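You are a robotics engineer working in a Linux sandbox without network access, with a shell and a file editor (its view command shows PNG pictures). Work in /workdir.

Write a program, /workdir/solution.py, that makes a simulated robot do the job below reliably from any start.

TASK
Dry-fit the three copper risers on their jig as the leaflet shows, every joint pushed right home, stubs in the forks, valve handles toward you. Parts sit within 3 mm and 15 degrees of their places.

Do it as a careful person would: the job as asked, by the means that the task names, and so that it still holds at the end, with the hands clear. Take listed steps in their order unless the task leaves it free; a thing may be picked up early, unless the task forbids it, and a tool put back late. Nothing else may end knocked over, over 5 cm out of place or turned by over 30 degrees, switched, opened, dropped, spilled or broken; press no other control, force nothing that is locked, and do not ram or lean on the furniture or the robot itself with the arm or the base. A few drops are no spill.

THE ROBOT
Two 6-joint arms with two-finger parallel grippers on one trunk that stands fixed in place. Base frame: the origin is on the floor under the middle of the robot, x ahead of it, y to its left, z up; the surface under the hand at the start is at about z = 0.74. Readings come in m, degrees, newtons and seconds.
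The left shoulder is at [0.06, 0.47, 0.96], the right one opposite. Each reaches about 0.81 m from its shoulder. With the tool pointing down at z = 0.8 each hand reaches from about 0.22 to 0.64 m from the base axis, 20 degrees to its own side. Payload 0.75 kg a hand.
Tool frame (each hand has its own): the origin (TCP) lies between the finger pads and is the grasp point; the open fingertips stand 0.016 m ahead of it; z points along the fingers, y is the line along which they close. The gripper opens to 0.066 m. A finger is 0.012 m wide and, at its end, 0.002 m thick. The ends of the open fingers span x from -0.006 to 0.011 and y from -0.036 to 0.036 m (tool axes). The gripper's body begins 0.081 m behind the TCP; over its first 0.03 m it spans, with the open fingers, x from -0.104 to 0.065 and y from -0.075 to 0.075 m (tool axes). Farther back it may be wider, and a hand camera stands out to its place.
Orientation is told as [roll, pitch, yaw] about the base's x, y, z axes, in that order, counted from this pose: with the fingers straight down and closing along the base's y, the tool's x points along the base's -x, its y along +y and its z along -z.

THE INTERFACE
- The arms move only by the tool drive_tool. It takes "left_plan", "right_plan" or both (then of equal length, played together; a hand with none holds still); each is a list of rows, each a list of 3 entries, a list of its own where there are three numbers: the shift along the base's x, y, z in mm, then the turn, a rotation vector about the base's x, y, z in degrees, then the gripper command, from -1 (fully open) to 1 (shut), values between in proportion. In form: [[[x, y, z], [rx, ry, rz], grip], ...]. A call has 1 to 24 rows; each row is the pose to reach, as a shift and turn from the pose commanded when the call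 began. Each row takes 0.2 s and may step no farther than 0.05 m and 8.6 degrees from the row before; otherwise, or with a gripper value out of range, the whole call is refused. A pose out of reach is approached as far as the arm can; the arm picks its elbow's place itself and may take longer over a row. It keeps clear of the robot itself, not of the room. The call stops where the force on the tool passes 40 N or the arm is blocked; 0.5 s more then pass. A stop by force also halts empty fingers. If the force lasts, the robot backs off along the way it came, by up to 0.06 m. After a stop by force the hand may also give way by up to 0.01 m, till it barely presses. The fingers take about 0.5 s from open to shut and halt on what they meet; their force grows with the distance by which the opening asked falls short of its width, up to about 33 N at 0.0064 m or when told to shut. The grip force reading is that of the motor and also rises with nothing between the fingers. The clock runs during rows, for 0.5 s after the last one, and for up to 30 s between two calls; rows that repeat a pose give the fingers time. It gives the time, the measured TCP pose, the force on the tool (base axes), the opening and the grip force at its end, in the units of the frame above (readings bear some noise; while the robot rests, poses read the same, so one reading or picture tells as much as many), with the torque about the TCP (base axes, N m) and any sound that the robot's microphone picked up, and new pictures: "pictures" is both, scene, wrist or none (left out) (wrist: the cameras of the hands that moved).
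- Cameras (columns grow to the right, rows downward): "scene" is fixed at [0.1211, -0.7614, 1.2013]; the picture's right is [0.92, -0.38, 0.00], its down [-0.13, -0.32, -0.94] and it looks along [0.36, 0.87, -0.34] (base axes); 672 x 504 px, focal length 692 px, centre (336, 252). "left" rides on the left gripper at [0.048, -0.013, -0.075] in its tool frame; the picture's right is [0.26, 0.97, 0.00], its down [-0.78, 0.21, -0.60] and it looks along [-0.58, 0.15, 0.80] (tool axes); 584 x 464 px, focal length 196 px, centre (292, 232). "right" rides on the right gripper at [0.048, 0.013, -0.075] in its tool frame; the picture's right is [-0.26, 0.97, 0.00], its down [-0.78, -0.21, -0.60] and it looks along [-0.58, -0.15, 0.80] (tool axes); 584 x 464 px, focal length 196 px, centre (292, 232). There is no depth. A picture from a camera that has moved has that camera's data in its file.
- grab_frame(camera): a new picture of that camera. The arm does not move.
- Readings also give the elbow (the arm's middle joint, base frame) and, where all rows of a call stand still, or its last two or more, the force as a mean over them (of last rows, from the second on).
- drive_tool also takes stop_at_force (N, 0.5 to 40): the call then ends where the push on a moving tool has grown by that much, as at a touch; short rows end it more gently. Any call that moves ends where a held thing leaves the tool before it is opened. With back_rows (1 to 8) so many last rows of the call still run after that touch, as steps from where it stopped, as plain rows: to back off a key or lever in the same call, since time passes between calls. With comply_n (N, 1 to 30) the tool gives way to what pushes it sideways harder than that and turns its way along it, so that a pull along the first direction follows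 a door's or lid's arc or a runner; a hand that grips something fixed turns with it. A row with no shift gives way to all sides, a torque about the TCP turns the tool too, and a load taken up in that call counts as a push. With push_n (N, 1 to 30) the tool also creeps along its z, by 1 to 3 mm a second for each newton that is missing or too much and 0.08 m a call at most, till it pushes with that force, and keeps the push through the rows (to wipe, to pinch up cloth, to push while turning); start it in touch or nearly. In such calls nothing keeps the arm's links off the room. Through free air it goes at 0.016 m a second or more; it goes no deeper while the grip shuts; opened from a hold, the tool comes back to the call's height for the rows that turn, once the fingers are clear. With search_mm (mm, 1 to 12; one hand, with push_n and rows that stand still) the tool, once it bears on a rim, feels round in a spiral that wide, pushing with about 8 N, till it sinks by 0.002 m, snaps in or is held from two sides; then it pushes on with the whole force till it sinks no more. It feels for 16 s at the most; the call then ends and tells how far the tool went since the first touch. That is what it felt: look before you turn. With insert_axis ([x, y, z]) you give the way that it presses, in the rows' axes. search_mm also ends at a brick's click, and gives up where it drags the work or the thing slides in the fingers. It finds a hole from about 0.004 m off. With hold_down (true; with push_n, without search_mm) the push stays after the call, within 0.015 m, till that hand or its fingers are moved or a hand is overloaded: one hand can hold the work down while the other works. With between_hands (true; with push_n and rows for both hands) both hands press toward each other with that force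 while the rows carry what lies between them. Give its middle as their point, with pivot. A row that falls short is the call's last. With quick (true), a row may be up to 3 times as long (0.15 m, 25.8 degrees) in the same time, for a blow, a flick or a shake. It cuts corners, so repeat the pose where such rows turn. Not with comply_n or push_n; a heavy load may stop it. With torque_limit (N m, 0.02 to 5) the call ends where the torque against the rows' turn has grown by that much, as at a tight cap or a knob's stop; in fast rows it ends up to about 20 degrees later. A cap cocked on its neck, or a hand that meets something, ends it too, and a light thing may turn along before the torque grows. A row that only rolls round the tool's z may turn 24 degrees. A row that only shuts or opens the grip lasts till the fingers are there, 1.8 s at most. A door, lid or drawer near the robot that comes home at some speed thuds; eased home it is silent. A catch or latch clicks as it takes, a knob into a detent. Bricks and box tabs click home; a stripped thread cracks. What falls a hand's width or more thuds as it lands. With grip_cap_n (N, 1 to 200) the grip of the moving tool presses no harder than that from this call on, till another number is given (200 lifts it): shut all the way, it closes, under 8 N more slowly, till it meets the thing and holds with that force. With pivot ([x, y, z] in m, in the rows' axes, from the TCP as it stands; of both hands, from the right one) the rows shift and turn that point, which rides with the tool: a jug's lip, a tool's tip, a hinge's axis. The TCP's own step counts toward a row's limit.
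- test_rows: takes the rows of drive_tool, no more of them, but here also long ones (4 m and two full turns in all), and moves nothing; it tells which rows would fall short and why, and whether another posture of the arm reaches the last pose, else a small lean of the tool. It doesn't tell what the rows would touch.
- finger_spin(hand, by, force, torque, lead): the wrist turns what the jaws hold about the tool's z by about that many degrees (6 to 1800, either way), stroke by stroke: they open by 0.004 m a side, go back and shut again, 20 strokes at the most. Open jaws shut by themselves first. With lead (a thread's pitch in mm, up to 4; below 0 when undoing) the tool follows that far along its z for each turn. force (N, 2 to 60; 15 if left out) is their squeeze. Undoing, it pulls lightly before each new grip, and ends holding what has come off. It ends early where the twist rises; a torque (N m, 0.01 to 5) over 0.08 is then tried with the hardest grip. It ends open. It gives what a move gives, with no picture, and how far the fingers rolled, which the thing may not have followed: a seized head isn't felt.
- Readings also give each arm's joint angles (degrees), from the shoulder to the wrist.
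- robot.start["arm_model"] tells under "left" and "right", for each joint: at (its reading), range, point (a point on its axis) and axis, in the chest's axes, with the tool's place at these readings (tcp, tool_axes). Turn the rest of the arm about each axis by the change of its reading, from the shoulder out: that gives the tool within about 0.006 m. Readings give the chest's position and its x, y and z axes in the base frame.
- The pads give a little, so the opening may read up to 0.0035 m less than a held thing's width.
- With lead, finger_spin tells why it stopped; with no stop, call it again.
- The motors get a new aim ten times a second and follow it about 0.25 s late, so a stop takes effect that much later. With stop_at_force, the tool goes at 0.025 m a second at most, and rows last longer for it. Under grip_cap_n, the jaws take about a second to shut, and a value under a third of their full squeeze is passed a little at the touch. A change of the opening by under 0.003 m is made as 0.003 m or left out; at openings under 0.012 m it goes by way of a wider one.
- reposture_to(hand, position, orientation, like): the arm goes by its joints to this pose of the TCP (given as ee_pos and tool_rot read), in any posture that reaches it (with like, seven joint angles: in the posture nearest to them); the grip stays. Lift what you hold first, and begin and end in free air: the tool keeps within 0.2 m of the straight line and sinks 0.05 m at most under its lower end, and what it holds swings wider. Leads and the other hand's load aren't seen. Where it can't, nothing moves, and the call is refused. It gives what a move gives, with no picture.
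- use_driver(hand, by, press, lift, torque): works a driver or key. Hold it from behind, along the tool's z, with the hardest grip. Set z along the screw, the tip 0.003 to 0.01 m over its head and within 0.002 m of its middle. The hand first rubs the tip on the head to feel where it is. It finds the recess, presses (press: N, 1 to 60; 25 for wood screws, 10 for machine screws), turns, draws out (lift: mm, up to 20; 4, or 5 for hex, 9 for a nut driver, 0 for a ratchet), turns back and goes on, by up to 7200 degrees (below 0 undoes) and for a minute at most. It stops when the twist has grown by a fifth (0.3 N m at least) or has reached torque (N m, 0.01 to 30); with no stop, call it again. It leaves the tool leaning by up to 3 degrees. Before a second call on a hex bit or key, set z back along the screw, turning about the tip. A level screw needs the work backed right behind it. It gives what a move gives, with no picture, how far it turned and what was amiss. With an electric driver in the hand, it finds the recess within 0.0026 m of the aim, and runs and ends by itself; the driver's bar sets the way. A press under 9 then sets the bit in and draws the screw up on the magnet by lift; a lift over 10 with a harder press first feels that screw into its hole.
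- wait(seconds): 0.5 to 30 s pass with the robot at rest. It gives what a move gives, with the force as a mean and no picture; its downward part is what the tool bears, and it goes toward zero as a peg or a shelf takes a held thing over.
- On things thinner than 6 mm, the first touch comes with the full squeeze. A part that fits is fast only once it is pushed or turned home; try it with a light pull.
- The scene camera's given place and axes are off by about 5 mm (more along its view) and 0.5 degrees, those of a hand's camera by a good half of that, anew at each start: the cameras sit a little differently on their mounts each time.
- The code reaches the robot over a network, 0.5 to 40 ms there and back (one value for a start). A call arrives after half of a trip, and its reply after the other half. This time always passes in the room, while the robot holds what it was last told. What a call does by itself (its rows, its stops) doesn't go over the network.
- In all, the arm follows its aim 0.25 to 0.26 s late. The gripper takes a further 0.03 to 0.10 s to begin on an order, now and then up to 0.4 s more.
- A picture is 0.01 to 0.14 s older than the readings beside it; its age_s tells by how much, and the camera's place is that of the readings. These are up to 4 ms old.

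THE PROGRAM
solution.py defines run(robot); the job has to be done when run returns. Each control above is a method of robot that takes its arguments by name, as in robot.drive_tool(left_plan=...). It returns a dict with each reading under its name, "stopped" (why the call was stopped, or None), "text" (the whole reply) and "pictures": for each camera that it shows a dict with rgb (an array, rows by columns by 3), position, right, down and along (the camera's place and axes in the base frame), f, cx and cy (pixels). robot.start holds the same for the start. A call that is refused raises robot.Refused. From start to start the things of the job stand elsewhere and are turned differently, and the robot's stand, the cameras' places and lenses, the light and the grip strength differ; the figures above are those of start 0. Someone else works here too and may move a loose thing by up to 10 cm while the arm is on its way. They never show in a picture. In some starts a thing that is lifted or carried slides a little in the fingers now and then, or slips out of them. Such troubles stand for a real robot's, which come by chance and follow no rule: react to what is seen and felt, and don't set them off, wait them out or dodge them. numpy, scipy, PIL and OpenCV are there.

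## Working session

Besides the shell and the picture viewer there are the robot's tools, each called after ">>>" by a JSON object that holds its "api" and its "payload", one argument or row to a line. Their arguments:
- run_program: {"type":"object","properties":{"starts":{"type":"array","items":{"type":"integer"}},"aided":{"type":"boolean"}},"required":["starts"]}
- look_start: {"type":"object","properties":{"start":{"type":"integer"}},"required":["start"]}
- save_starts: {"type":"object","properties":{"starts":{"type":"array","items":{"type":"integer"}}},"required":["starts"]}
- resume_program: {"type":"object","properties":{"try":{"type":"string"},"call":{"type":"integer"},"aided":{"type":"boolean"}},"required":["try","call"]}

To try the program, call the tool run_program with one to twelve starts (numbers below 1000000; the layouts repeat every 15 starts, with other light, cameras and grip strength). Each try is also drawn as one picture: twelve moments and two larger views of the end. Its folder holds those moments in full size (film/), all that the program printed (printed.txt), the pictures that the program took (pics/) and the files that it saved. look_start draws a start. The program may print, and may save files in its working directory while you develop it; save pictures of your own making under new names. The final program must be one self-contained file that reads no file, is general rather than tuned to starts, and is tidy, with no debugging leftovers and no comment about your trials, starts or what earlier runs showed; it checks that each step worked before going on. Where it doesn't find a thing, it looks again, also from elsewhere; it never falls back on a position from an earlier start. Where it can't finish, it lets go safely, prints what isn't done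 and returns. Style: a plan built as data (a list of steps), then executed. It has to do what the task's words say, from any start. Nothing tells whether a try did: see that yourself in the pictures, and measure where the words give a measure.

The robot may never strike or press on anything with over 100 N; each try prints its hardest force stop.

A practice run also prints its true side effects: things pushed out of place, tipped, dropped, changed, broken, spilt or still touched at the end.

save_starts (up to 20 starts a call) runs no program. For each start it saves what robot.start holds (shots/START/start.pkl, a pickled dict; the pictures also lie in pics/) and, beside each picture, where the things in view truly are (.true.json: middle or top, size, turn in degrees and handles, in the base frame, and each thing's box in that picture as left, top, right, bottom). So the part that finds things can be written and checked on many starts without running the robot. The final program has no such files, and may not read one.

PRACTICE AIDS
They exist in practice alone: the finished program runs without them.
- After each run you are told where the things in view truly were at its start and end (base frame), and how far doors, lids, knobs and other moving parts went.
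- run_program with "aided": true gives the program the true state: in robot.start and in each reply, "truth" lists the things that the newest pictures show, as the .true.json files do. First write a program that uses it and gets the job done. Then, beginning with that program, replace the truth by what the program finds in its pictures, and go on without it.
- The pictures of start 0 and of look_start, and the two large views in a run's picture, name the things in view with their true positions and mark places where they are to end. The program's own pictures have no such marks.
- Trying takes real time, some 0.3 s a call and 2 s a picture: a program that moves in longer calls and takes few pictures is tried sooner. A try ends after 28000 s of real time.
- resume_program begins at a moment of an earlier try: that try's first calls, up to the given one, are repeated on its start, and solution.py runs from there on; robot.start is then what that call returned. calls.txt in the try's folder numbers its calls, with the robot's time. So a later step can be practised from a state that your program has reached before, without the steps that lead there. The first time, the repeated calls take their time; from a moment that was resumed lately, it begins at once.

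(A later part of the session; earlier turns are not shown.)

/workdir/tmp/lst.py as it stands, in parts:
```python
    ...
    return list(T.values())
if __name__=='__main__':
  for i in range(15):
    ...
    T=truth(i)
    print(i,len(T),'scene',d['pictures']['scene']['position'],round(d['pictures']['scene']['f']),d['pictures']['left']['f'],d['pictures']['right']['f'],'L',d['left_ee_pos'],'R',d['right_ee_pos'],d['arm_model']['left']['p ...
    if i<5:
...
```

View /workdir/runs/003_start6/film.png

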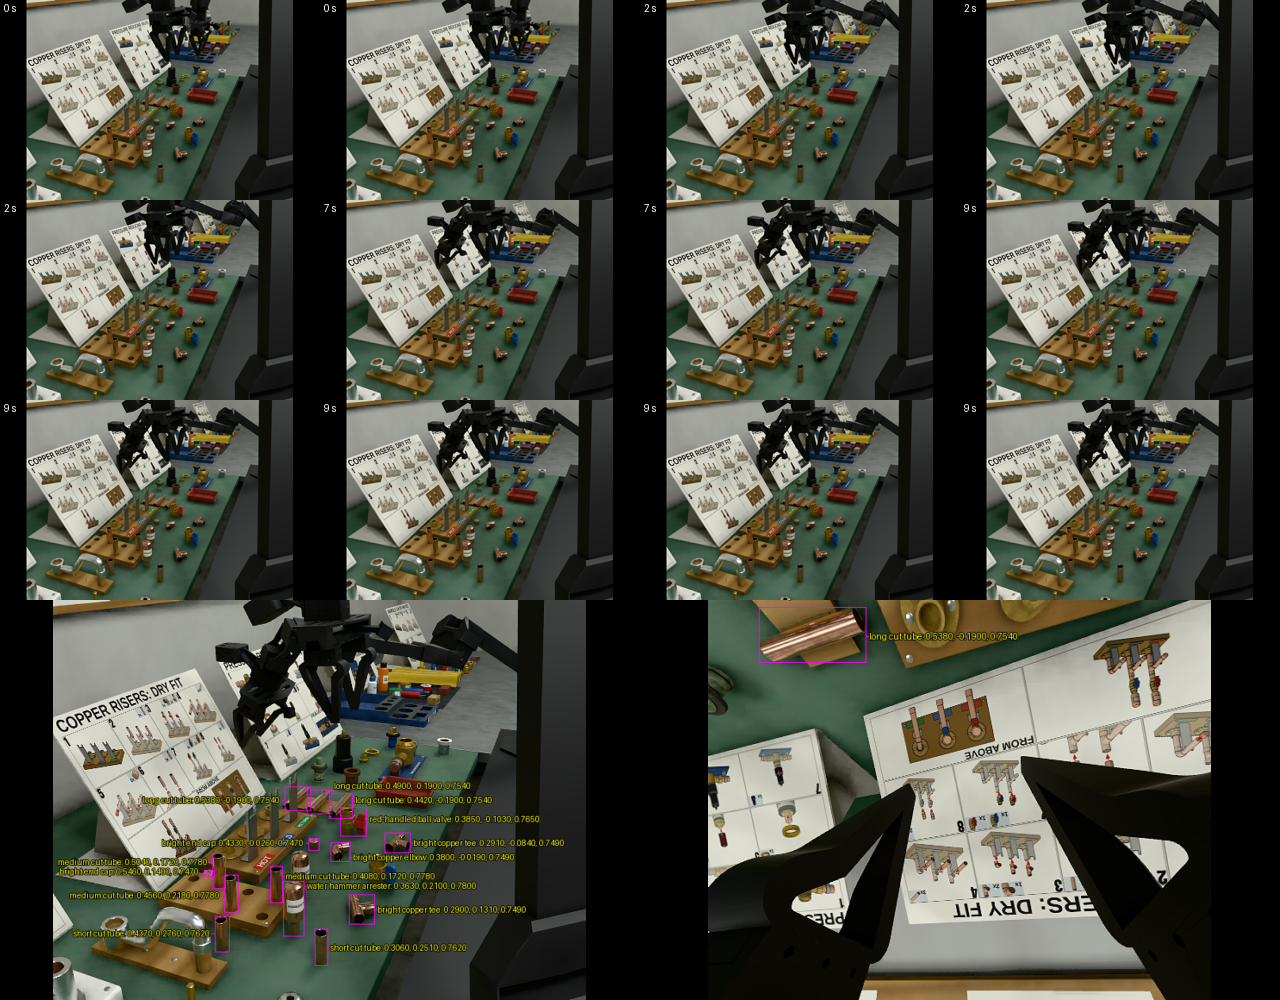

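```bash
cd /workdir; mkdir -p dev; cat > dev/kin.py <<'E'
import numpy as np
from scipy.spatial.transform import Rotation as Rot
R0=np.diag([-1.,1,-1])
SIDE={'right':1.,'left':-1.}
UP,FORE,HAND=np.hypot(.3,.06),.3,.1997
UPA=np.arctan2(.06,.3)
C=np.array([[0,0,1.],[0,1,0],[-1,0,0]])
LO=np.radians([-175,-104,2,-175,-105,-175]); HI=np.radians([175,70,178,175,126,175])
def rx(a): c,s=np.cos(a),np.sin(a); return np.array([[1,0,0],[0,c,-s],[0,s,c]])
def ry(a): c,s=np.cos(a),np.sin(a); return np.array([[c,0,s],[0,1,0],[-s,0,c]])
def rz(a): c,s=np.cos(a),np.sin(a); return np.array([[c,-s,0],[s,c,0],[0,0,1]])
def rv(w): return Rot.from_rotvec(w).as_matrix()
def vr(R): return Rot.from_matrix(R).as_rotvec()
def shoulder(h): return np.array([.06,-.47*SIDE[h],.96])
def fk(h,q,full=False):
    S=shoulder(h); A=rz(q[0])
    E=S+A@np.array([np.sin(q[1]+UPA),0,np.cos(q[1]+UPA)])*UP
    F=A@ry(q[1]+q[2]-np.pi/2); W=E+F[:,0]*FORE
    G=F@rx(q[3]); H=G@ry(q[4]); R=H@rx(q[5])@C
    p=W+H[:,0]*HAND
    if full: return p,R,np.array([S,S,E,W,W,W]),np.array([[0,0,1.],A[:,1],A[:,1],F[:,0],G[:,1],H[:,0]])
    return p,R
def jac(h,q):
    p,R,P,A=fk(h,q,True)
    return np.vstack([np.cross(A,p-P).T,A.T])
def ik(h,p,R):
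    W=np.asarray(p)-R[:,2]*HAND-shoulder(h)
    a=np.arctan2(W[1],W[0]); r=np.hypot(W[0],W[1]); d=np.hypot(r,W[2])
    c=(d*d-UP**2-FORE**2)/(2*UP*FORE)
    if abs(c)>1: return []
    b=np.arccos(c); t=np.arctan2(r,W[2])-np.arctan2(FORE*np.sin(b),UP+FORE*c)
    q1=t-UPA; q2=b+UPA
    M=(rz(a)@ry(q1+q2-np.pi/2)).T@R@C.T
    out=[]
    for s in (1,-1):
        q4=s*np.arccos(np.clip(M[0,0],-1,1))
        q=np.array([a,q1,q2,np.arctan2(s*M[1,0],-s*M[2,0]),q4,np.arctan2(s*M[0,1],s*M[0,2])])
        if np.all(q>LO) and np.all(q<HI): out.append(q)
    return out
def joints(r,h):
    a=np.radians(r[h+'_joint angles']); s=SIDE[h]
    return np.array([s*a[0],a[1],a[3],s*a[4],a[5],s*a[6]])
def pose(r,h):
    return np.array(r[h+'_ee_pos']), Rot.from_euler('xyz',r[h+'_tool_rot'],degrees=True).as_matrix()@R0
def lean(az,tilt,roll):
    "tool leaning outward along azimuth az by tilt; roll 0: camera under, 180: camera on top (degrees)"
    return rz(np.radians(az))@ry(-np.radians(tilt))@R0@rz(np.radians(roll))
def azim(h,p):
    d=np.asarray(p)-shoulder(h); return np.degrees(np.arctan2(d[1],d[0]))
E
cat > dev/mv.py <<'E'
from kin import *
import time,pickle
class A:
    def __init__(s,robot):
        s.robot=robot; s.r=robot.start; s.log=[dict(r=s.r,cmd=None)]
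        s.cmd={h:pose(s.r,h) for h in SIDE}; s.q={h:joints(s.r,h) for h in SIDE}; s.g={h:-1 for h in SIDE}
    def path(s,h,q):
        q0=s.q[h]
        for n in range(1,200):
            P=[fk(h,q0+(q-q0)*i/n) for i in range(n+1)]
            if all(np.linalg.norm(a[0]-b[0])<.035 and np.linalg.norm(vr(a[1]@b[1].T))<np.radians(7.8) for a,b in zip(P,P[1:])): return P[1:]
    def play(s,paths,pics=None,**k):
        n=max(len(p) for p in paths.values())
        for i in range(0,n,24):
            a={}
            m=min(n,i+24)
            for h,P in paths.items():
                P=[P[min(j,len(P)-1)] for j in range(i,m)]
                a[h+'_plan']=[[list((p-s.cmd[h][0])*1000),list(np.degrees(vr(R@s.cmd[h][1].T))),s.g[h]] for p,R in P]
                s.cmd[h]=P[-1]
            if pics and m==n: a['pictures']=pics
            s.r=s.robot.drive_tool(**a,**k)
            s.log.append(dict(r=s.r,cmd=dict(s.cmd),args=a,k=k))
            short=[(k_,v) for k_,v in s.r.items() if 'reach' in k_]
            if short or s.r['stopped']: print('!!',short,s.r['stopped'])
        return s.r
    def goq(s,pics=None,**qs):
        P={h:s.path(h,np.array(q)) for h,q in qs.items()}
        s.play(P,pics)
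        for h,q in qs.items(): s.q[h]=np.array(q)
        return s.r
    def solve(s,h,p,R):
        Q=ik(h,p,R)
        if not Q: return None
        return min(Q,key=lambda q:np.abs(q-s.q[h]).sum())
    def go(s,h,p,R,pics=None):
        q=s.solve(h,p,R)
        if q is None: print('no ik',p); return
        s.goq(pics,**{h:q})
        pm,Rm=pose(s.r,h)
        print(h,np.round(p,3),'err',np.round((pm-p)*1000,1),np.round(np.degrees(vr(Rm@R.T)),1),'dq',np.round(np.degrees(joints(s.r,h)-q),1),s.r[h+'_wrist_force'])
        return s.r
    def save(s): pickle.dump(s.log,open('log.pkl','wb'))
E
cat > solution.py <<'E'
import sys; sys.path.insert(0,'/workdir/dev')
from mv import *
def run(robot):
    a=A(robot)
    rng=np.random.default_rng(0)
    park={h:np.radians([0,-20,100,0,80,0]) for h in SIDE}
    a.goq(**park)
    for h in SIDE:
        s=SIDE[h]
        V=[((.35,-.15,.95),0,0),((.40,-.10,.92),10,0),((.42,-.05,.90),10,30),((.40,0,.90),15,-20),((.45,-.05,.90),25,0),((.45,-.02,.90),30,40),
           ((.42,-.1,.93),20,90),((.45,-.08,.93),35,130),((.48,-.05,.92),45,165),((.52,-.03,.90),50,170),((.54,-.07,.88),50,170),((.54,0.0,.89),55,170),((.50,0.0,.96),60,170),((.46,-.03,.99),60,170),
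           ((.45,-.15,.95),30,170),((.35,-.15,.93),20,170),((.33,-.05,.90),20,170),((.33,-.05,.90),10,90),((.33,-.1,.90),0,0),((.45,-.2,.88),0,0),((.45,-.2,.88),0,-60)]
        for p,t,r in V:
            p=np.array(p)*[1,s,1]
            a.go(h,p,lean(azim(h,p),t,r*s),pics='both')
        a.goq(**{h:park[h]})
    a.save()
E
python3 - <<'E'
import sys; sys.path.insert(0,'/workdir/dev')
from kin import *
import pickle
for r in pickle.load(open('/workdir/runs/003_start6/log.pkl','rb')):
  for h in SIDE:
    p,R=fk(h,joints(r,h)); pm,Rm=pose(r,h)
    print(np.round((p-pm)*1000,1),np.round(np.degrees(vr(R@Rm.T)),2),[np.round(np.degrees(q-joints(r,h)),1) for q in ik(h,pm,Rm)][:1])
E
```

```text
[ 0.   0.1 -0.7] [-0.11  0.11  0.13] [array([-0. , -0.8,  1.5, -0. , -0.8,  0.1])]
[ 0.1 -0.2  0.1] [0.05 0.11 0.01] [array([-0. , -0.1,  0.2,  0.1, -0.2, -0. ])]
[-0.1  0.3 -0.4] [-0.04  0.08  0.07] [array([-0. , -0.9,  1.7, -0. , -0.9,  0.1])]
[ 0.1 -0.1  0. ] [0.05 0.11 0.01] [array([-0. , -0.1,  0.2,  0.1, -0.2, -0. ])]
[-0.1  0.2 -0.1] [ 0.05 -0.    0.08] [array([-0. ,  0.5, -1. , -0. ,  0.6,  0. ])]
[ 0.1 -0.1  0. ] [0.05 0.11 0.01] [array([-0. , -0.1,  0.2,  0.1, -0.2, -0. ])]
[ 0.5  0.  -0.2] [-0.02 -0.02  0.08] [array([ 0. , -0.1,  0.1, -0. ,  0. ,  0.1])]
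[ 0.3 -0.2  0.6] [-0.03  0.04  0.01] [array([-0. , -0.1,  0.2,  0.1, -0.1, -0. ])]
[-0.   0.5 -0.5] [-0.05  0.08  0.09] [array([-0. , -0.7,  1.4, -0.1, -0.7,  0.3])]
[-0.2 -0.7  0.5] [-0.03  0.04 -0.09] [array([ 0.1, -0.1,  0.2,  0.1, -0.1, -0. ])]
[ 0.1 -0.1 -0.6] [-0.02  0.08  0.04] [array([ 0. , -0.4,  0.7, -0.1, -0.3,  0.2])]
[-0.2 -0.7  0.5] [-0.03  0.04 -0.09] [array([ 0.1, -0.1,  0.2,  0.1, -0.1, -0. ])]
[-0.1  0.3 -0.2] [0.03 0.04 0.15] [array([ 0. ,  0.2, -0.5, -0.1,  0.3,  0. ])]
[-0.2 -0.6  0.5] [-0.03  0.04 -0.09] [array([ 0.1, -0.1,  0.2,  0.1, -0.1, -0. ])]
[-0.   0.5 -0.1] [-0.01 -0.07  0.02] [array([-0.1, -0.3,  0.5,  0.1, -0.2,  0. ])]
[-0.2 -0.6  0.5] [-0.03  0.04 -0.09] [array([ 0.1, -0.1,  0.2,  0.1, -0.1, -0. ])]
[-0.2  0.1 -1. ] [-0.09  0.16  0.06] [array([-0. , -0.6,  1. , -0.1, -0.6,  0.2])]
[-0.2 -0.6  0.5] [-0.03  0.04 -0.09] [array([ 0.1, -0.1,  0.2,  0.1, -0.1, -0. ])]
```

>>> {"api": "run_program", "payload": {
  "starts": [6]
}}

```text
start 6: the program ran to its end; ended at 78 s after 45 calls; force stops 0; side effects: none; picture: runs/004_start6/film.png
truly, at the start (base frame, m): medium cut tube middle [0.408, 0.172, 0.778], turned 90.0 degrees; medium cut tube middle [0.456, 0.218, 0.778], turned 90.0 degrees; medium cut tube middle [0.504, 0.172, 0.778], turned 90.0 degrees; bright copper tee middle [0.29, 0.131, 0.749], turned -154.0 degrees; bright copper tee middle [0.291, -0.084, 0.749], turned 169.0 degrees; bright copper elbow middle [0.38, -0.019, 0.749], turned 176.0 degrees; long cut tube middle [0.538, -0.19, 0.754], turned 0.0 degrees; bright end cap middle [0.546, 0.14, 0.747], turned 58.0 degrees; long cut tube middle [0.49, -0.19, 0.754], turned 0.0 degrees; bright end cap middle [0.433, -0.026, 0.747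], turned 80.0 degrees; long cut tube middle [0.442, -0.19, 0.754], turned 0.0 degrees; bright end cap middle [0.425, 0.062, 0.747], turned 7.0 degrees; short cut tube middle [0.306, 0.251, 0.762], turned 70.0 degrees; short cut tube middle [0.437, 0.276, 0.762], turned -10.0 degrees; red-handled ball valve middle [0.385, -0.103, 0.765], turned -90.0 degrees; water hammer arrester middle [0.363, 0.21, 0.78], turned 49.0 degrees
truly, at the end (base frame, m): medium cut tube middle [0.408, 0.172, 0.778], turned 90.0 degrees; medium cut tube middle [0.456, 0.218, 0.778], turned 90.0 degrees; medium cut tube middle [0.504, 0.172, 0.778], turned 90.0 degrees; bright copper tee middle [0.29, 0.131, 0.749], turned -154.0 degrees; bright copper tee middle [0.291, -0.084, 0.749], turned 169.0 degrees; bright copper elbow middle [0.38, -0.019, 0.749], turned 176.0 degrees; long cut tube middle [0.538, -0.19, 0.754], turned 0.0 degrees; bright end cap middle [0.546, 0.14, 0.747], turned 58.0 degrees; long cut tube middle [0.49, -0.19, 0.754], turned 0.0 degrees; bright end cap middle [0.433, -0.026, 0.747], turned 80.0 degrees; long cut tube middle [0.442, -0.19, 0.754], turned 0.0 degrees; bright end cap middle [0.425, 0.062, 0.747], turned 7.0 degrees; short cut tube middle [0.306, 0.251, 0.762], turned 70.0 degrees; short cut tube middle [0.437, 0.276, 0.762], turned -10.0 degrees; red-handled ball valve middle [0.385, -0.103, 0.765], turned -90.0 degrees; water hammer arrester middle [0.363, 0.21, 0.78], turned 49.0 degrees
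1.  -0.1 -0.6] [-6.2, -3.0, 0.4]
right [ 0.45 -0.2   0.88] err [-3.7 -0.5  0.7] [ 0.   2.  -0.2] dq [-0.3  0.5 -0.9  1.2  2.1 -0.6] [-4.5, -2.0, 0.5]
left [0.35 0.15 0.95] err [-3.   4.6 -0.3] [-0.2  1.3  0. ] dq [ 0.6 -0.4  0.7 -1.1  0.4  1. ] [-5.0, 4.6, -1.8]
left [0.4  0.1  0.92] err [-5.6  3.5 -1.5] [ 0.   1.5 -0.3] dq [ 0.3 -0.4  0.9 -1.3  0.6  1. ] [-4.3, 4.9, -0.8]
left [0.42 0.05 0.9 ] err [-0.9  5.8 -3.3] [-0.1  0.5 -0.4] dq [ 0.5 -0.6  1.7 -0.7 -0.8  1.1] [-5.2, 6.4, -1.3]
left [ 0.4 -0.   0.9] err [-0.1  6.3 -4. ] [0.4 1.8 0.4] dq [ 0.8  0.2  0.3 -1.3  1.   0.7] [-6.3, 7.7, -0.3]
left [0.45 0.05 0.9 ] err [ -3.5   0.8 -12.6] [ 0.6  1.6 -0.9] dq [ 0.1  1.2 -0.  -1.5  0.4  1.8] [7.0, -7.7, -1.9]
left [0.45 0.02 0.9 ] err [-1.8  5.3 -3.9] [ 0.2  0.3 -0.2] dq [ 0.4 -0.4  1.5 -0.6 -0.7  0.9] [-3.9, 5.1, 0.8]
left [0.42 0.1  0.93] err [-2.2 -2.8 -8.4] [ 1.2 -0.2 -0.5] dq [-0.8  1.1 -0.1  1.2 -0.2 -0.7] [6.1, -6.5, -0.2]
left [0.45 0.08 0.93] err [-3.5 -1.4 -9.5] [ 2.2  0.5 -0. ] dq [-0.9  1.2 -0.7  2.9  1.3 -2.5] [4.7, -5.4, -1.4]
left [0.48 0.05 0.92] err [-6.5  2.2 -4. ] [2.7 0.9 0.2] dq [-0.8 -0.  -0.3  4.9  2.9 -4.4] [-5.1, 5.7, 0.8]
left [0.52 0.03 0.9 ] err [-7.3  2.4 -5.4] [2.6 1.2 0.2] dq [-0.8 -0.2 -0.   5.5  2.9 -5.1] [-6.1, 5.1, 1.5]
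left [0.54 0.07 0.88] err [-0.9  0.3  2.5] [1.5 0.8 0.3] dq [-0.3 -0.2 -1.2  5.   2.9 -4.8] [-0.2, -0.9, 2.5]
left [ 0.54 -0.    0.89] err [-4.   6.4 -5.5] [2.2 1.3 0.6] dq [-0.1 -0.5  0.7  6.3  2.3 -6.1] [-5.9, 5.3, 1.1]
left [ 0.5  -0.    0.96] err [  3.1   3.4 -18.2] [2.5 2.1 0.8] dq [ 0.2  1.9 -1.3  4.9  2.8 -5.1] [5.3, -7.2, -1.6]
left [0.46 0.03 0.99] err [  4.2   2.6 -12.8] [2.3 1.7 0.9] dq [ 0.2  1.5 -1.3  6.2  2.8 -6.2] [6.1, -5.9, -1.0]
left [0.45 0.15 0.95] err [-3.1 -2.5 -8.1] [2.1 1.3 0.3] dq [-0.9  1.5 -1.2  2.1  2.1 -2.2] [5.5, -4.5, -0.9]
left [0.35 0.15 0.93] err [ 2.9  1.8 -1.9] [2.3 0.7 0.8] dq [-0.2  1.4 -1.9  1.8  2.7 -1.8] [4.1, -3.9, -1.3]
left [0.33 0.05 0.9 ] err [-2.3  7.9 -0.4] [2.2 0.3 0.7] dq [-0.2 -0.3  0.1  1.6  2.3 -1.6] [-3.9, 4.6, -0.4]
left [0.33 0.05 0.9 ] err [-2.2  4.4 -0.9] [ 0.9 -0.3  0.6] dq [-0.2 -0.4  0.9  0.9  0.2 -1.2] [-3.6, 6.2, -0.2]
left [0.33 0.1  0.9 ] err [-3.5  0.4 -7. ] [0.2 1.4 0.1] dq [ 0.1  0.8  0.1 -1.1  0.2  0.5] [4.3, -7.5, -1.6]
left [0.45 0.2  0.88] err [-6.6  1.5  0.1] [-0.6  1.1 -0.1] dq [ 0.2 -0.7  1.1 -1.2  0.2  0.7] [-6.2, 3.6, -0.1]
left [0.45 0.2  0.88] err [-4.5  0.3  0. ] [-0.1  1.9  0.3] dq [ 0.2  0.3 -0.5 -1.2  1.7  0.4] [-3.3, 2.1, 0.3]
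```

```bash
cd /workdir; cat > dev/mont.py <<'E'
import cv2,sys,numpy as np
def mont(files,out,cols=3,scale=1.0,crop=None):
    ims=[]
    for f in files:
        im=cv2.imread(f) if isinstance(f,str) else f
        if crop: im=im[crop[1]:crop[3],crop[0]:crop[2]]
        im=cv2.resize(im,None,fx=scale,fy=scale,interpolation=cv2.INTER_CUBIC if scale>1 else cv2.INTER_AREA)
        if isinstance(f,str): cv2.putText(im,f.split('/')[-1][:-4],(3,14),0,.5,(0,255,255),1)
        ims.append(im)
    H=max(i.shape[0] for i in ims); W=max(i.shape[1] for i in ims)
    ims=[cv2.copyMakeBorder(i,0,H-i.shape[0],0,W-i.shape[1],0) for i in ims]
    while len(ims)%cols: ims.append(np.zeros_like(ims[0]))
    cv2.imwrite(out,np.vstack([np.hstack(ims[i:i+cols]) for i in range(0,len(ims),cols)]))
if __name__=='__main__':
    a=sys.argv[1:]; crop=None
    if a[3].startswith('crop='): crop=[int(x) for x in a.pop(3)[5:].split(',')]
    mont(a[3:],a[0],int(a[1]),float(a[2]),crop)
E
ls runs/004_start6/pics | grep png | tr '\n' ' ' | cut -c1-600; P=runs/004_start6/pics; python3 dev/mont.py tmp/m.png 3 0.9 $P/00{2,4,8,9}_right.png $P/01{0,1,3,6,7}_right.png
```

```text
000_left.png 000_right.png 000_scene.png 002_right.png 002_scene.png 003_right.png 003_scene.png 004_right.png 004_scene.png 005_right.png 005_scene.png 006_right.png 006_scene.png 007_right.png 007_scene.png 008_right.png 008_scene.png 009_right.png 009_scene.png 010_right.png 010_scene.png 011_right.png 011_scene.png 012_right.png 012_scene.png 013_right.png 013_scene.png 014_right.png 014_scene.png 015_right.png 015_scene.png 016_right.png 016_scene.png 017_right.png 017_scene.png 018_right.png 018_scene.png 019_right.png 019_scene.png 020_right.png 020_scene.png 021_right.png 021_scene.png
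```

View /workdir/tmp/m.png

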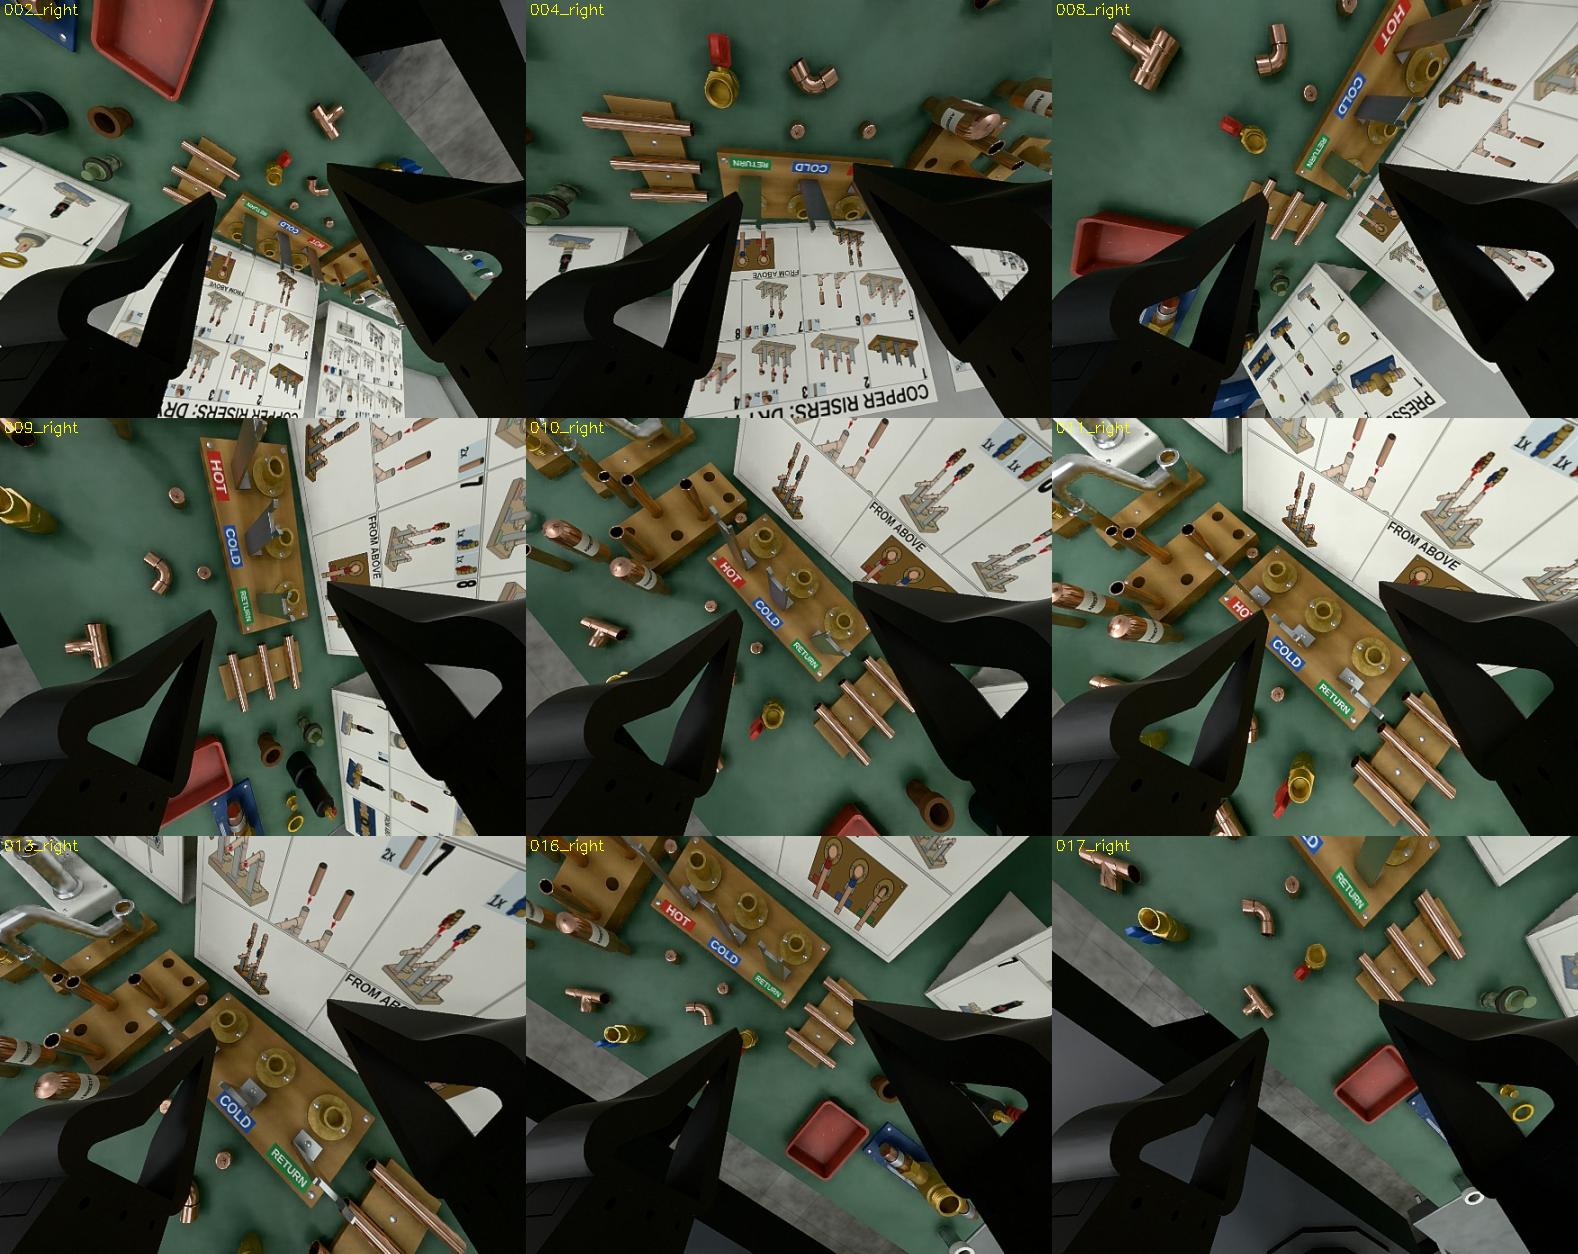

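```bash
cd /workdir; cat > dev/sfm.py <<'E'
import sys; sys.path.insert(0,'/workdir/dev')
from kin import *
import pickle,cv2,itertools
from scipy.optimize import least_squares
from scipy.sparse import lil_matrix
import scipy.sparse as sp, scipy.sparse.linalg as spl
def camR(p): 
    M=np.array([p['right'],p['down'],p['along']]).T; u,_,v=np.linalg.svd(M); return u@v
def views(run):
    L=pickle.load(open(run+'/log.pkl','rb')); V=[]
    for i,l in enumerate(L):
        for c,p in (l['r'].get('pictures') or {}).items():
            if c=='scene' and i!=2: continue
            V.append(dict(i=i,c=c,rgb=p['rgb'],R=camR(p),t=np.array(p['position']),f=p['f'],cx=p['cx'],cy=p['cy'],r=l['r'],cmd=l['cmd']))
    return V
def feats(V):
    sift=cv2.SIFT_create(3500,contrastThreshold=0.02,enable_precise_upscale=True)
    masks={}
    for c in SIDE:
        G=[cv2.cvtColor(v['rgb'],cv2.COLOR_RGB2GRAY) for v in V if v['c']==c]
        if G: masks[c]=cv2.erode((np.percentile(G,85,axis=0)>45).astype(np.uint8),np.ones((9,9)))
    for v in V:
        g=cv2.cvtColor(v['rgb'],cv2.COLOR_RGB2GRAY)
        k,d=sift.detectAndCompute(g,masks.get(v['c']))
        v['uv']=np.array([x.pt for x in k])+.5; d=np.sqrt(d/d.sum(1,keepdims=True)); v['d']=d.astype(np.float32)
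        v['n']=(v['uv']-[v['cx'],v['cy']])/v['f']
def rays(v,n): 
    d=np.c_[n,np.ones(len(n))]@v['R'].T; return d/np.linalg.norm(d,axis=1,keepdims=True)
def tracks(V,tol):
    par={}
    def find(x):
        while par.setdefault(x,x)!=x: par[x]=par[par[x]]; x=par[x]
        return x
    for a,b in itertools.combinations(range(len(V)),2):
        A,B=V[a],V[b]
        S=A['d']@B['d'].T; j=S.argmax(1); s=S[np.arange(len(j)),j]; back=S.argmax(0)
        S[np.arange(len(j)),j]=-1; s2=S.max(1)
        ok=(back[j]==np.arange(len(j)))&(np.sqrt(np.maximum(2-2*s,0))<.75*np.sqrt(2-2*s2))
        i=np.nonzero(ok)[0]; j=j[ok]
        if len(i)<15: continue
        da,db=rays(A,A['n'][i]),rays(B,B['n'][j]); bl=B['t']-A['t']
        n=np.cross(da,bl); n/=np.linalg.norm(n,axis=1,keepdims=True)
        ok=np.abs((n*db).sum(1))<tol; i,j=i[ok],j[ok]
        if len(i)<15: continue
        if tol>.02:
            E,m=cv2.findEssentialMat(A['n'][i],B['n'][j],np.eye(3),cv2.RANSAC,.999,1/200)
            if m is None or m.sum()<15: continue
            m=m.ravel()>0; i,j=i[m],j[m]
        for x,y in zip(i,j): par[find((a,x))]=find((b,y))
    G={}
    for k in list(par): G.setdefault(find(k),[]).append(k)
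    return [g for g in G.values() if len(g)>=3 and len({a for a,_ in g})==len(g)]
def tri(V,g):
    A=np.zeros((3,3)); b=np.zeros(3); D=[]
    for a,n in g:
        d=rays(V[a],np.array([n]))[0]; P=np.eye(3)-np.outer(d,d); A+=P; b+=P@V[a]['t']; D.append(d)
    return np.linalg.solve(A,b), np.linalg.eigvalsh(A)[0]/len(g)
def skew(v):
    S=np.zeros(v.shape[:-1]+(3,3)); S[...,0,1]=-v[...,2];S[...,0,2]=v[...,1];S[...,1,2]=-v[...,0]; return S-np.swapaxes(S,-1,-2)
def ba(V,T,scales,anchors=()):
    X=[];O=[]
    for g in T:
        g=[(a,V[a]['n'][k]) for a,k in g]
        x,c=tri(V,g)
        if c>.004 and np.linalg.norm(x-[.5,0,.8])<.7 and all((x-V[a]['t'])@V[a]['R'][:,2]>.05 for a,_ in g):
            O+=[(a,len(X),*n) for a,n in g]; X.append(x)
    X=np.array(X); O=np.array(O); ci=O[:,0].astype(int); pi=O[:,1].astype(int); n=O[:,2:]
    F=np.array([v['f'] for v in V])[ci]; nc=len(V)
    for sc in scales:
        R=np.array([v['R'] for v in V]); t=np.array([v['t'] for v in V])
        d=X[pi]-t[ci]; Pc=np.einsum('nji,nj->ni',R[ci],d); Pc[:,2]=np.maximum(Pc[:,2],.02)
        r=(Pc[:,:2]/Pc[:,2:]-n)*F[:,None]; e=np.linalg.norm(r,axis=1); w=1/np.sqrt(1+(e/sc)**2)/max(sc,.4)
        Jp=np.zeros((len(n),2,3)); Jp[:,0,0]=Jp[:,1,1]=1; Jp[:,:,2]=-Pc[:,:2]/Pc[:,2:]; Jp*=(F*w/Pc[:,2])[:,None,None]
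        JX=Jp@np.swapaxes(R[ci],1,2); Jc=np.concatenate([-JX,JX@skew(d)],2)
        rows=np.arange(2*len(n)).reshape(-1,2,1)
        J=sp.coo_matrix((np.r_[Jc.ravel(),JX.ravel()],(np.r_[np.broadcast_to(rows,Jc.shape).ravel(),np.broadcast_to(rows,JX.shape).ravel()],np.r_[np.broadcast_to((6*ci)[:,None,None]+np.arange(6),Jc.shape).ravel(),np.broadcast_to((6*nc+3*pi)[:,None,None]+np.arange(3),JX.shape).ravel()]))).tocsr()
        pr=np.concatenate([np.r_[v['t']-v['t0'],vr(v['R']@v['R0'].T)] for v in V]); pw=np.tile([1/.01]*3+[1/.06]*3,nc)**2
        H=J.T@J+sp.diags(np.r_[pw,np.full(3*len(X),1e2)]); g=J.T@(r*w[:,None]).ravel(); g[:6*nc]+=pw*pr
        dx=-spl.spsolve(H.tocsc(),g)
        for k,v in enumerate(V): v['t']=v['t']+dx[6*k:6*k+3]; v['R']=rv(dx[6*k+3:6*k+6])@v['R']
        X+=dx[6*nc:].reshape(-1,3)
    print('pts',len(X),'obs',len(n),'median',np.median(e),'per view',np.bincount(ci[e<1],minlength=nc))
    good=np.bincount(pi,e>1.2)==0
    return X[good]
if __name__=='__main__':
    run=sys.argv[1]; V=views(run); feats(V)
    for v in V: v['R0']=v['R']; v['t0']=v['t']
    X=ba(V,tracks(V,.15),[20,10,5,3,2,1,1,.7,.7,.5,.5])
    X=ba(V,tracks(V,.008),[2,1,.7,.5,.5,.5])
    for v in V: 
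        del v['d']
    pickle.dump((V,X),open(run+'/sfm.pkl','wb'))
    for v in V: print(v['i'],v['c'],np.round((v['t']-v['t0'])*1000,1),np.round(np.degrees(vr(v['R']@v['R0'].T)),2))
E
time python3 dev/sfm.py runs/004_start6
```

```text
pts 1243 obs 6566 median 0.23799757386432635 per view [139 151 218 171 182 225  84 131 172 121 139 143 172 133 156 197 191  66
  26  23  75 105 102  15 165 204 162 106 159 198 142 120 154 139  88 121
 171 179  68  20  30  92  95 108   0]
pts 1351 obs 7243 median 0.23467226897003893 per view [164 170 242 204 219 248  89 152 195 141 156 167 199 147 182 210 210  75
  25  22  90 125 116   7 187 220 185 116 175 212 161 121 176 157 105 132
 184 205  73  23  30 104 105 120   0]
0 right [-8.7 -5.9 -7.7] [-0.12 -2.18  1.54]
0 left [ 4.7 -2.2  4.7] [-0.51  3.37 -1.34]
2 scene [ 9.4 -7.1 -5.1] [-0.24 -0.39 -0.75]
2 right [-4.  -6.9 -5. ] [-0.39 -2.08  1.84]
3 right [-4.3 -6.9 -4.1] [-0.63 -2.13  1.85]
4 right [-6.6 -7.3 -4.1] [-0.41 -2.16  1.87]
5 right [-2.  -5.4 -3.1] [-0.43 -2.52  1.59]
6 right [-3.9 -5.7 -3.3] [-0.8  -2.39  1.91]
7 right [-7.4 -5.4 -4.8] [-0.63 -2.43  1.96]
8 right [-10.8  -1.8  -4.2] [-0.33 -2.18  2.09]
9 right [-11.9   3.2  -1.4] [-0.46 -2.43  2.07]
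10 right [-11.7   5.5   1.9] [-0.58 -2.8   2.08]
11 right [-11.6   5.8   2.7] [-0.64 -2.94  1.95]
12 right [-11.4   6.8   2.7] [-0.72 -2.81  2.  ]
13 right [-12.3   6.2   3.3] [-0.7  -3.    1.81]
14 right [-12.6   5.7   3.3] [-0.61 -3.16  1.69]
15 right [-12.5   5.7   2.6] [-0.57 -3.03  1.74]
16 right [-9.2  4.8  0.4] [-0.39 -2.8   1.95]
17 right [-9.6  3.2 -1.1] [ 0.22 -2.76  2.23]
18 right [-6.9  2.9  1.5] [ 0.6  -1.99  2.07]
19 right [-10.   -2.3  -4.9] [ 0.16 -2.2   1.92]
20 right [-2.8 -6.3 -3.9] [-0.14 -2.03  1.92]
21 right [-5.  -7.7 -3.8] [-0.69 -1.71  2.21]
22 right [-2.4 -5.5 -3.3] [-0.71 -2.4   2.15]
24 left [ 4.4 -3.3  4.9] [-0.74  3.02 -0.32]
25 left [ 4.8 -2.6  4.2] [-0.56  2.79 -0.21]
26 left [ 5.9 -0.8  6.2] [-0.4   3.04 -0.44]
27 left [4.5 0.1 3.3] [-0.26  2.85 -0.46]
28 left [ 5.8 -1.1  4.7] [-0.16  2.61 -0.06]
29 left [7.7 0.6 4.4] [0.04 2.57 0.08]
30 left [8.2 0.3 3.5] [-0.37  2.82 -0.01]
31 left [10.1  2.7  0.9] [-0.07  2.67  0.37]
32 left [10.7  4.7 -1. ] [0.08 2.34 0.66]
33 left [11.1  5.5 -1.4] [0.09 2.19 0.8 ]
34 left [10.8  5.3 -0.8] [-0.07  2.05  0.97]
35 left [12.1  6.1 -1.5] [0.13 2.17 0.88]
36 left [12.5  4.9 -2.1] [0.14 2.16 0.76]
37 left [12.6  3.8 -2. ] [0.18 2.16 0.79]
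38 left [ 5.7  1.5 -0.4] [-0.85  2.16  0.24]
39 left [8.2 1.1 0.2] [-0.39  2.92  0.42]
40 left [ 9.2  3.2 -0.4] [0.17 3.06 0.32]
41 left [8.3 0.8 4. ] [0.15 3.15 0.07]
42 left [ 5.7 -2.5  4.3] [-0.29  3.04  0.06]
43 left [ 5.  -4.2  6.6] [-1.37  2.76  0.07]
44 left [0. 0. 0.] [0. 0. 0.]
real	0m34.161s
user	0m34.344s
sys	0m1.563s
```

```bash
cd /workdir; cat > dev/fiterr.py <<'E'
import sys; sys.path.insert(0,'/workdir/dev')
from kin import *
import pickle
from scipy.optimize import least_squares
np.set_printoptions(suppress=True,linewidth=200,precision=2)
V,X=pickle.load(open(sys.argv[1]+'/sfm.pkl','rb'))
V=[v for v in V if v['c']!='scene' and v['i'] not in (22,43,44,18,19,20,41,40,39) and v['i']>0]
def grav(h,q):
    p,R,P,A=fk(h,q,True)
    coms=[((P[1]+P[2])/2,.8,2),((P[2]+P[3])/2,.75,4),(P[3]+R[:,2]*.1,.9,6)]
    return np.array([sum(np.cross(c-P[j],[0,0,-9.8*m])@A[j] for c,m,k in coms if j<k) for j in range(6)])
for v in V:
    h=v['c']; v['q']=joints(v['r'],h); v['p'],v['Rt']=pose(v['r'],h)
    v['J']=jac(h,v['q']); v['g']=grav(h,v['q'])
    v['tau']=v['J'].T@np.r_[v['r'][h+'_wrist_force'],v['r'][h+'_torque']]
    Q=ik(h,*v['cmd'][h]); v['dq']=min(Q,key=lambda q:np.abs(q-v['q']).sum())-v['q']
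def res(x,use,show=False):
    s=1+x[0]; Rg=rv(x[1:4]); tg=x[4:7]; out=[]
    for v in V:
        y=x[7:].reshape(2,-1)[int(v['c']=='left')]; h=v['c']
        dq=y[0:6]+use[0]*y[6:12]*v['g']+use[1]*y[12:18]*v['dq']/.02
        p0,Ra=fk(h,v['q']); p1,Rb=fk(h,v['q']+dq)
        dR=Rb@Ra.T; S=shoulder(h)
        Rc=dR@v['R0']@rv(y[18:21]); tc=p1+dR@(v['t0']-p0)+dR@v['Rt']@y[21:24]
        if use[2]: Rc=rv(y[24:27])@Rc; tc=S+rv(y[24:27])@(tc-S)+y[27:30]
        ts=s*Rg@(v['t']-[.45,0,.8])+[.45,0,.8]+tg
        e=np.r_[(ts-tc)*1000,np.degrees(vr(Rg@v['R']@Rc.T))*3]; out.append(e)
        if show: print(v['i'],e[:3],e[3:]/3)
    return np.r_[np.concatenate(out),x[7:]*10]
for use in [(0,0,0),(1,0,0),(0,1,0),(1,1,0),(1,1,1),(0,0,1)]:
    r=least_squares(res,np.zeros(67),args=(use,),loss='soft_l1',f_scale=.5)
    e=r.fun[:6*len(V)].reshape(-1,6); print(use,'rms',np.sqrt((e**2).mean(0))/[1,1,1,3,3,3],'gauge',r.x[:7]*[100,57,57,57,1e3,1e3,1e3])
    for y in r.x[7:].reshape(2,-1): print('  off',np.degrees(y[:6]),'g',np.degrees(y[6:12]),'bl',np.degrees(y[12:18]),'cam',np.degrees(y[18:21]),y[21:24]*1000,'base',np.degrees(y[24:27]),y[27:30]*1000)
    if use==(1,0,0): res(r.x,use,True); pickle.dump(r.x,open(sys.argv[1]+'/gauge.pkl','wb'))
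E
python3 dev/fiterr.py runs/004_start6
```

```text
(0, 0, 0) rms [0.41 0.45 0.32 0.08 0.11 0.08] gauge [ 0.63 -0.41  0.08  1.23  1.01  8.08 -0.36]
  off [ 1.15 -0.1  -0.17 -2.01 -0.76 -0.66] g [ 0.  0.  0. -0. -0.  0.] bl [-0. -0.  0.  0. -0. -0.] cam [ 0.32  0.35 -0.68] [ 3.   -3.61  2.53] base [-0.  0. -0.] [-0. -0.  0.]
  off [ 1.77 -0.36  0.04 -3.43  1.64  1.06] g [-0. -0.  0.  0. -0. -0.] bl [-0. -0. -0.  0.  0.  0.] cam [-0.02 -0.2   0.76] [-1.03 -0.56 -0.09] base [0. 0. 0.] [0. 0. 0.]
(1, 0, 0) rms [0.42 0.45 0.31 0.07 0.09 0.08] gauge [ 0.84 -0.41  0.06  1.24  1.03  8.21 -0.5 ]
  off [ 1.15 -0.47 -0.37 -2.02 -0.77 -0.67] g [-0.    0.03  0.08  0.14  0.14  0.  ] bl [ 0. -0. -0.  0.  0. -0.] cam [ 0.36  0.33 -0.68] [ 3.06 -3.56  3.24] base [ 0.  0. -0.] [-0. -0. -0.]
  off [ 1.79 -0.75  0.58 -3.4   1.55  1.12] g [-0.    0.03 -0.11 -0.97  0.29  0.  ] bl [0. 0. 0. 0. 0. 0.] cam [ 0.04 -0.15  0.71] [-0.96 -0.69  0.32] base [0. 0. 0.] [0. 0. 0.]
2 [ 0.31  0.25 -0.24] [-0.01 -0.01 -0.01]
3 [-0.28 -0.17  0.11] [-0.07  0.06 -0.03]
4 [-0.06 -0.43  0.2 ] [ 0.01 -0.06  0.07]
5 [-0.53 -0.05 -0.58] [ 0.09 -0.01 -0.06]
6 [-0.24  0.03  0.14] [ 0.02 -0.02  0.  ]
7 [-0.05 -0.39 -0.15] [ 0.04 -0.08  0.  ]
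8 [0.5  0.48 0.13] [-0.08  0.02  0.02]
9 [0.31 0.51 0.38] [-0.11  0.15 -0.08]
10 [-0.14 -0.05  0.08] [-0.11  0.08  0.05]
11 [-0.06 -0.19 -0.14] [-0.01 -0.02  0.  ]
12 [ 0.06  0.09 -0.08] [ 0.05 -0.01 -0.05]
13 [-0.26  0.11 -0.06] [ 0.   -0.04 -0.05]
14 [-0.1   0.15  0.1 ] [ 0.03 -0.07 -0.02]
15 [ 0.19  0.2  -0.07] [-0.01  0.08  0.  ]
16 [0.25 0.04 0.11] [ 0.16 -0.09 -0.04]
17 [-0.55 -1.69 -0.7 ] [ 0.16 -0.11  0.04]
21 [ 1.47 -0.36  0.49] [0.05 0.08 0.11]
24 [-0.21 -0.04  0.22] [0.06 0.02 0.07]
25 [-0.11 -0.16 -0.48] [-0.03 -0.01  0.  ]
26 [-0.14  0.36  0.83] [-0.01  0.02 -0.03]
27 [-0.52  0.82 -0.26] [-0.05  0.06 -0.  ]
28 [0.2  0.08 0.4 ] [-0.02  0.1  -0.23]
29 [ 0.05  0.51 -0.08] [-0.08 -0.05 -0.16]
30 [ 0.6  -0.08 -0.19] [-0.01 -0.15  0.01]
31 [ 0.55 -0.06  0.02] [0.08 0.05 0.01]
32 [0.17 0.33 0.14] [ 0.1   0.04 -0.01]
33 [-0.11  0.27 -0.03] [ 0.04  0.01 -0.01]
34 [-0.02 -0.1   0.14] [-0.03 -0.02 -0.02]
35 [-0.07  0.43 -0.06] [-0.02  0.07 -0.05]
36 [-0.07 -0.23 -0.13] [-0.09  0.08 -0.13]
37 [ 0.11 -0.88  0.2 ] [-0.08  0.13 -0.17]
38 [-0.99 -0.33  0.03] [-0.07 -0.36  0.1 ]
42 [ 0.31 -0.41 -0.57] [ 0.05 -0.01  0.09]
(0, 1, 0) rms [0.39 0.42 0.34 0.07 0.11 0.07] gauge [ 0.66 -0.35  0.06  1.22  1.2   8.6   0.24]
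  off [ 1.16 -0.13 -0.25 -1.98 -0.75 -0.67] g [ 0.  0.  0.  0.  0. -0.] bl [-0.    0.    0.   -0.02 -0.02 -0.03] cam [ 0.34  0.31 -0.68] [ 3.02 -3.65  2.67] base [-0.  0.  0.] [-0.  0.  0.]
  off [ 1.8  -0.44  0.01 -3.39  1.57  1.  ] g [ 0.  0.  0.  0.  0. -0.] bl [ 0.   -0.03 -0.09 -0.16 -0.17 -0.15] cam [ 0.08 -0.07  0.92] [-0.86 -0.2  -0.26] base [0. 0. 0.] [0. 0. 0.]
(1, 1, 0) rms [0.4  0.42 0.31 0.06 0.09 0.07] gauge [ 0.83 -0.3   0.03  1.21  1.43  8.75  0.22]
  off [ 1.14 -0.45 -0.45 -1.98 -0.79 -0.7 ] g [-0.    0.02  0.08 -0.11  0.19 -0.  ] bl [ 0.    0.02  0.03 -0.02  0.01 -0.02] cam [ 0.36  0.29 -0.66] [ 3.09 -3.6   3.37] base [-0. -0. -0.] [-0.  0.  0.]
  off [ 1.82 -0.73  0.91 -3.32  1.54  1.05] g [ 0.    0.03 -0.24 -1.56  0.29  0.  ] bl [ 0.01 -0.05 -0.09 -0.15 -0.15 -0.15] cam [ 0.11 -0.04  0.88] [-0.8  -0.31 -0.23] base [0. 0. 0.] [0. 0. 0.]
(1, 1, 1) rms [0.35 0.36 0.29 0.07 0.08 0.07] gauge [ 1.03 -0.61  0.26  0.29  0.29  1.71 -2.35]
  off [ 0.25  0.19  0.06 -1.75 -0.61 -0.61] g [ 0.    0.03 -0.16  0.18  0.33  0.  ] bl [-0.02  0.01  0.04 -0.03  0.02 -0.02] cam [ 0.37  0.25 -0.54] [ 2.81 -3.59  3.93] base [-0.16 -0.3   0.25] [-7.17 -3.07  2.19]
  off [ 0.34 -0.85  0.38 -3.45  1.66  0.91] g [-0.    0.02 -0.22 -1.07  0.36 -0.  ] bl [-0.01 -0.03 -0.06 -0.17 -0.15 -0.16] cam [ 0.13 -0.01  0.84] [-0.95 -0.31  0.61] base [0.2  0.44 0.34] [ 7.17  3.07 -2.19]
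(0, 0, 1) rms [0.36 0.41 0.3  0.08 0.1  0.07] gauge [ 0.9  -0.61  0.21  0.47  0.46  2.5  -2.58]
  off [ 0.31  0.36 -0.61 -1.8  -0.5  -0.75] g [-0.  0.  0. -0.  0. -0.] bl [ 0. -0. -0.  0. -0. -0.] cam [ 0.32  0.22 -0.47] [ 2.69 -3.54  3.51] base [-0.17 -0.25  0.31] [-6.09 -2.92  1.05]
  off [ 0.41 -0.44 -0.32 -3.49  1.72  0.87] g [-0. -0. -0. -0. -0.  0.] bl [ 0. -0. -0. -0.  0.  0.] cam [-0.02 -0.25  0.75] [-1.2  -0.54  0.83] base [0.16 0.3  0.41] [ 6.09  2.92 -1.05]
```

```bash
cd /workdir; cat > dev/ortho.py <<'E'
import sys; sys.path.insert(0,'/workdir/dev')
from kin import *
import pickle,cv2
def proj(v,P):
    c=(np.asarray(P)-v['t'])@v['R']; return c[...,:2]/c[...,2:]*v['f']+[v['cx']-.5,v['cy']-.5]
def ortho(v,o,ex,ey,w,h,res):
    u,t=np.meshgrid(np.arange(w),np.arange(h))
    P=np.array(o)+u[...,None]*res*np.array(ex)+t[...,None]*res*np.array(ey)
    uv=proj(v,P).astype(np.float32)
    return cv2.remap(v['rgb'],uv[...,0],uv[...,1],cv2.INTER_CUBIC)[...,::-1].copy()
def top(v,x1,y1,x0,y0,z,res):
    im=ortho(v,[x1,y1,z],[0,-1,0],[-1,0,0],int((y1-y0)/res),int((x1-x0)/res),res)
    for x in np.arange(np.ceil(x0*50)/50,x1,.02):
        r=int(round((x1-x)/res)); cv2.line(im,(0,r),(10,r),(0,255,255)); cv2.putText(im,'%d'%round(x*1000),(10,r+4),0,.35,(0,255,255))
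        for y in np.arange(np.ceil(y0*50)/50,y1,.02): cv2.circle(im,(int(round((y1-y)/res)),r),1,(0,255,255),-1)
    for y in np.arange(np.ceil(y0*50)/50,y1,.02): cv2.putText(im,'%d'%round(y*1000),(int((y1-y)/res)-10,10),0,.35,(0,255,255))
    return im
E
python3 - <<'E'
import sys; sys.path.insert(0,'/workdir/dev')
from ortho import *
from mont import mont
V,X=pickle.load(open('runs/004_start6/sfm.pkl','rb'))
D={v['i']:v for v in V}
x=pickle.load(open('runs/004_start6/gauge.pkl','rb'))
mont([top(D[i],.62,.26,.40,-.26,.76,.0004) for i in (11,33)],'tmp/m.png',1)
s=(np.abs(X[:,0]-.5)<.06)&(np.abs(X[:,1])<.1); print(np.histogram(X[s,2],np.arange(.73,.8,.002)))
E
```

```text
(array([ 0,  0,  0,  0,  0,  0,  0,  0,  0,  0,  1,  0,  1,  2,  3, 51, 20,
       12,  5,  3,  0,  0,  0,  0,  2,  1,  4,  3,  2,  0,  0,  0,  0,  0,
        0]), array([0.73 , 0.732, 0.734, 0.736, 0.738, 0.74 , 0.742, 0.744, 0.746,
       0.748, 0.75 , 0.752, 0.754, 0.756, 0.758, 0.76 , 0.762, 0.764,
       0.766, 0.768, 0.77 , 0.772, 0.774, 0.776, 0.778, 0.78 , 0.782,
       0.784, 0.786, 0.788, 0.79 , 0.792, 0.794, 0.796, 0.798, 0.8  ]))
```

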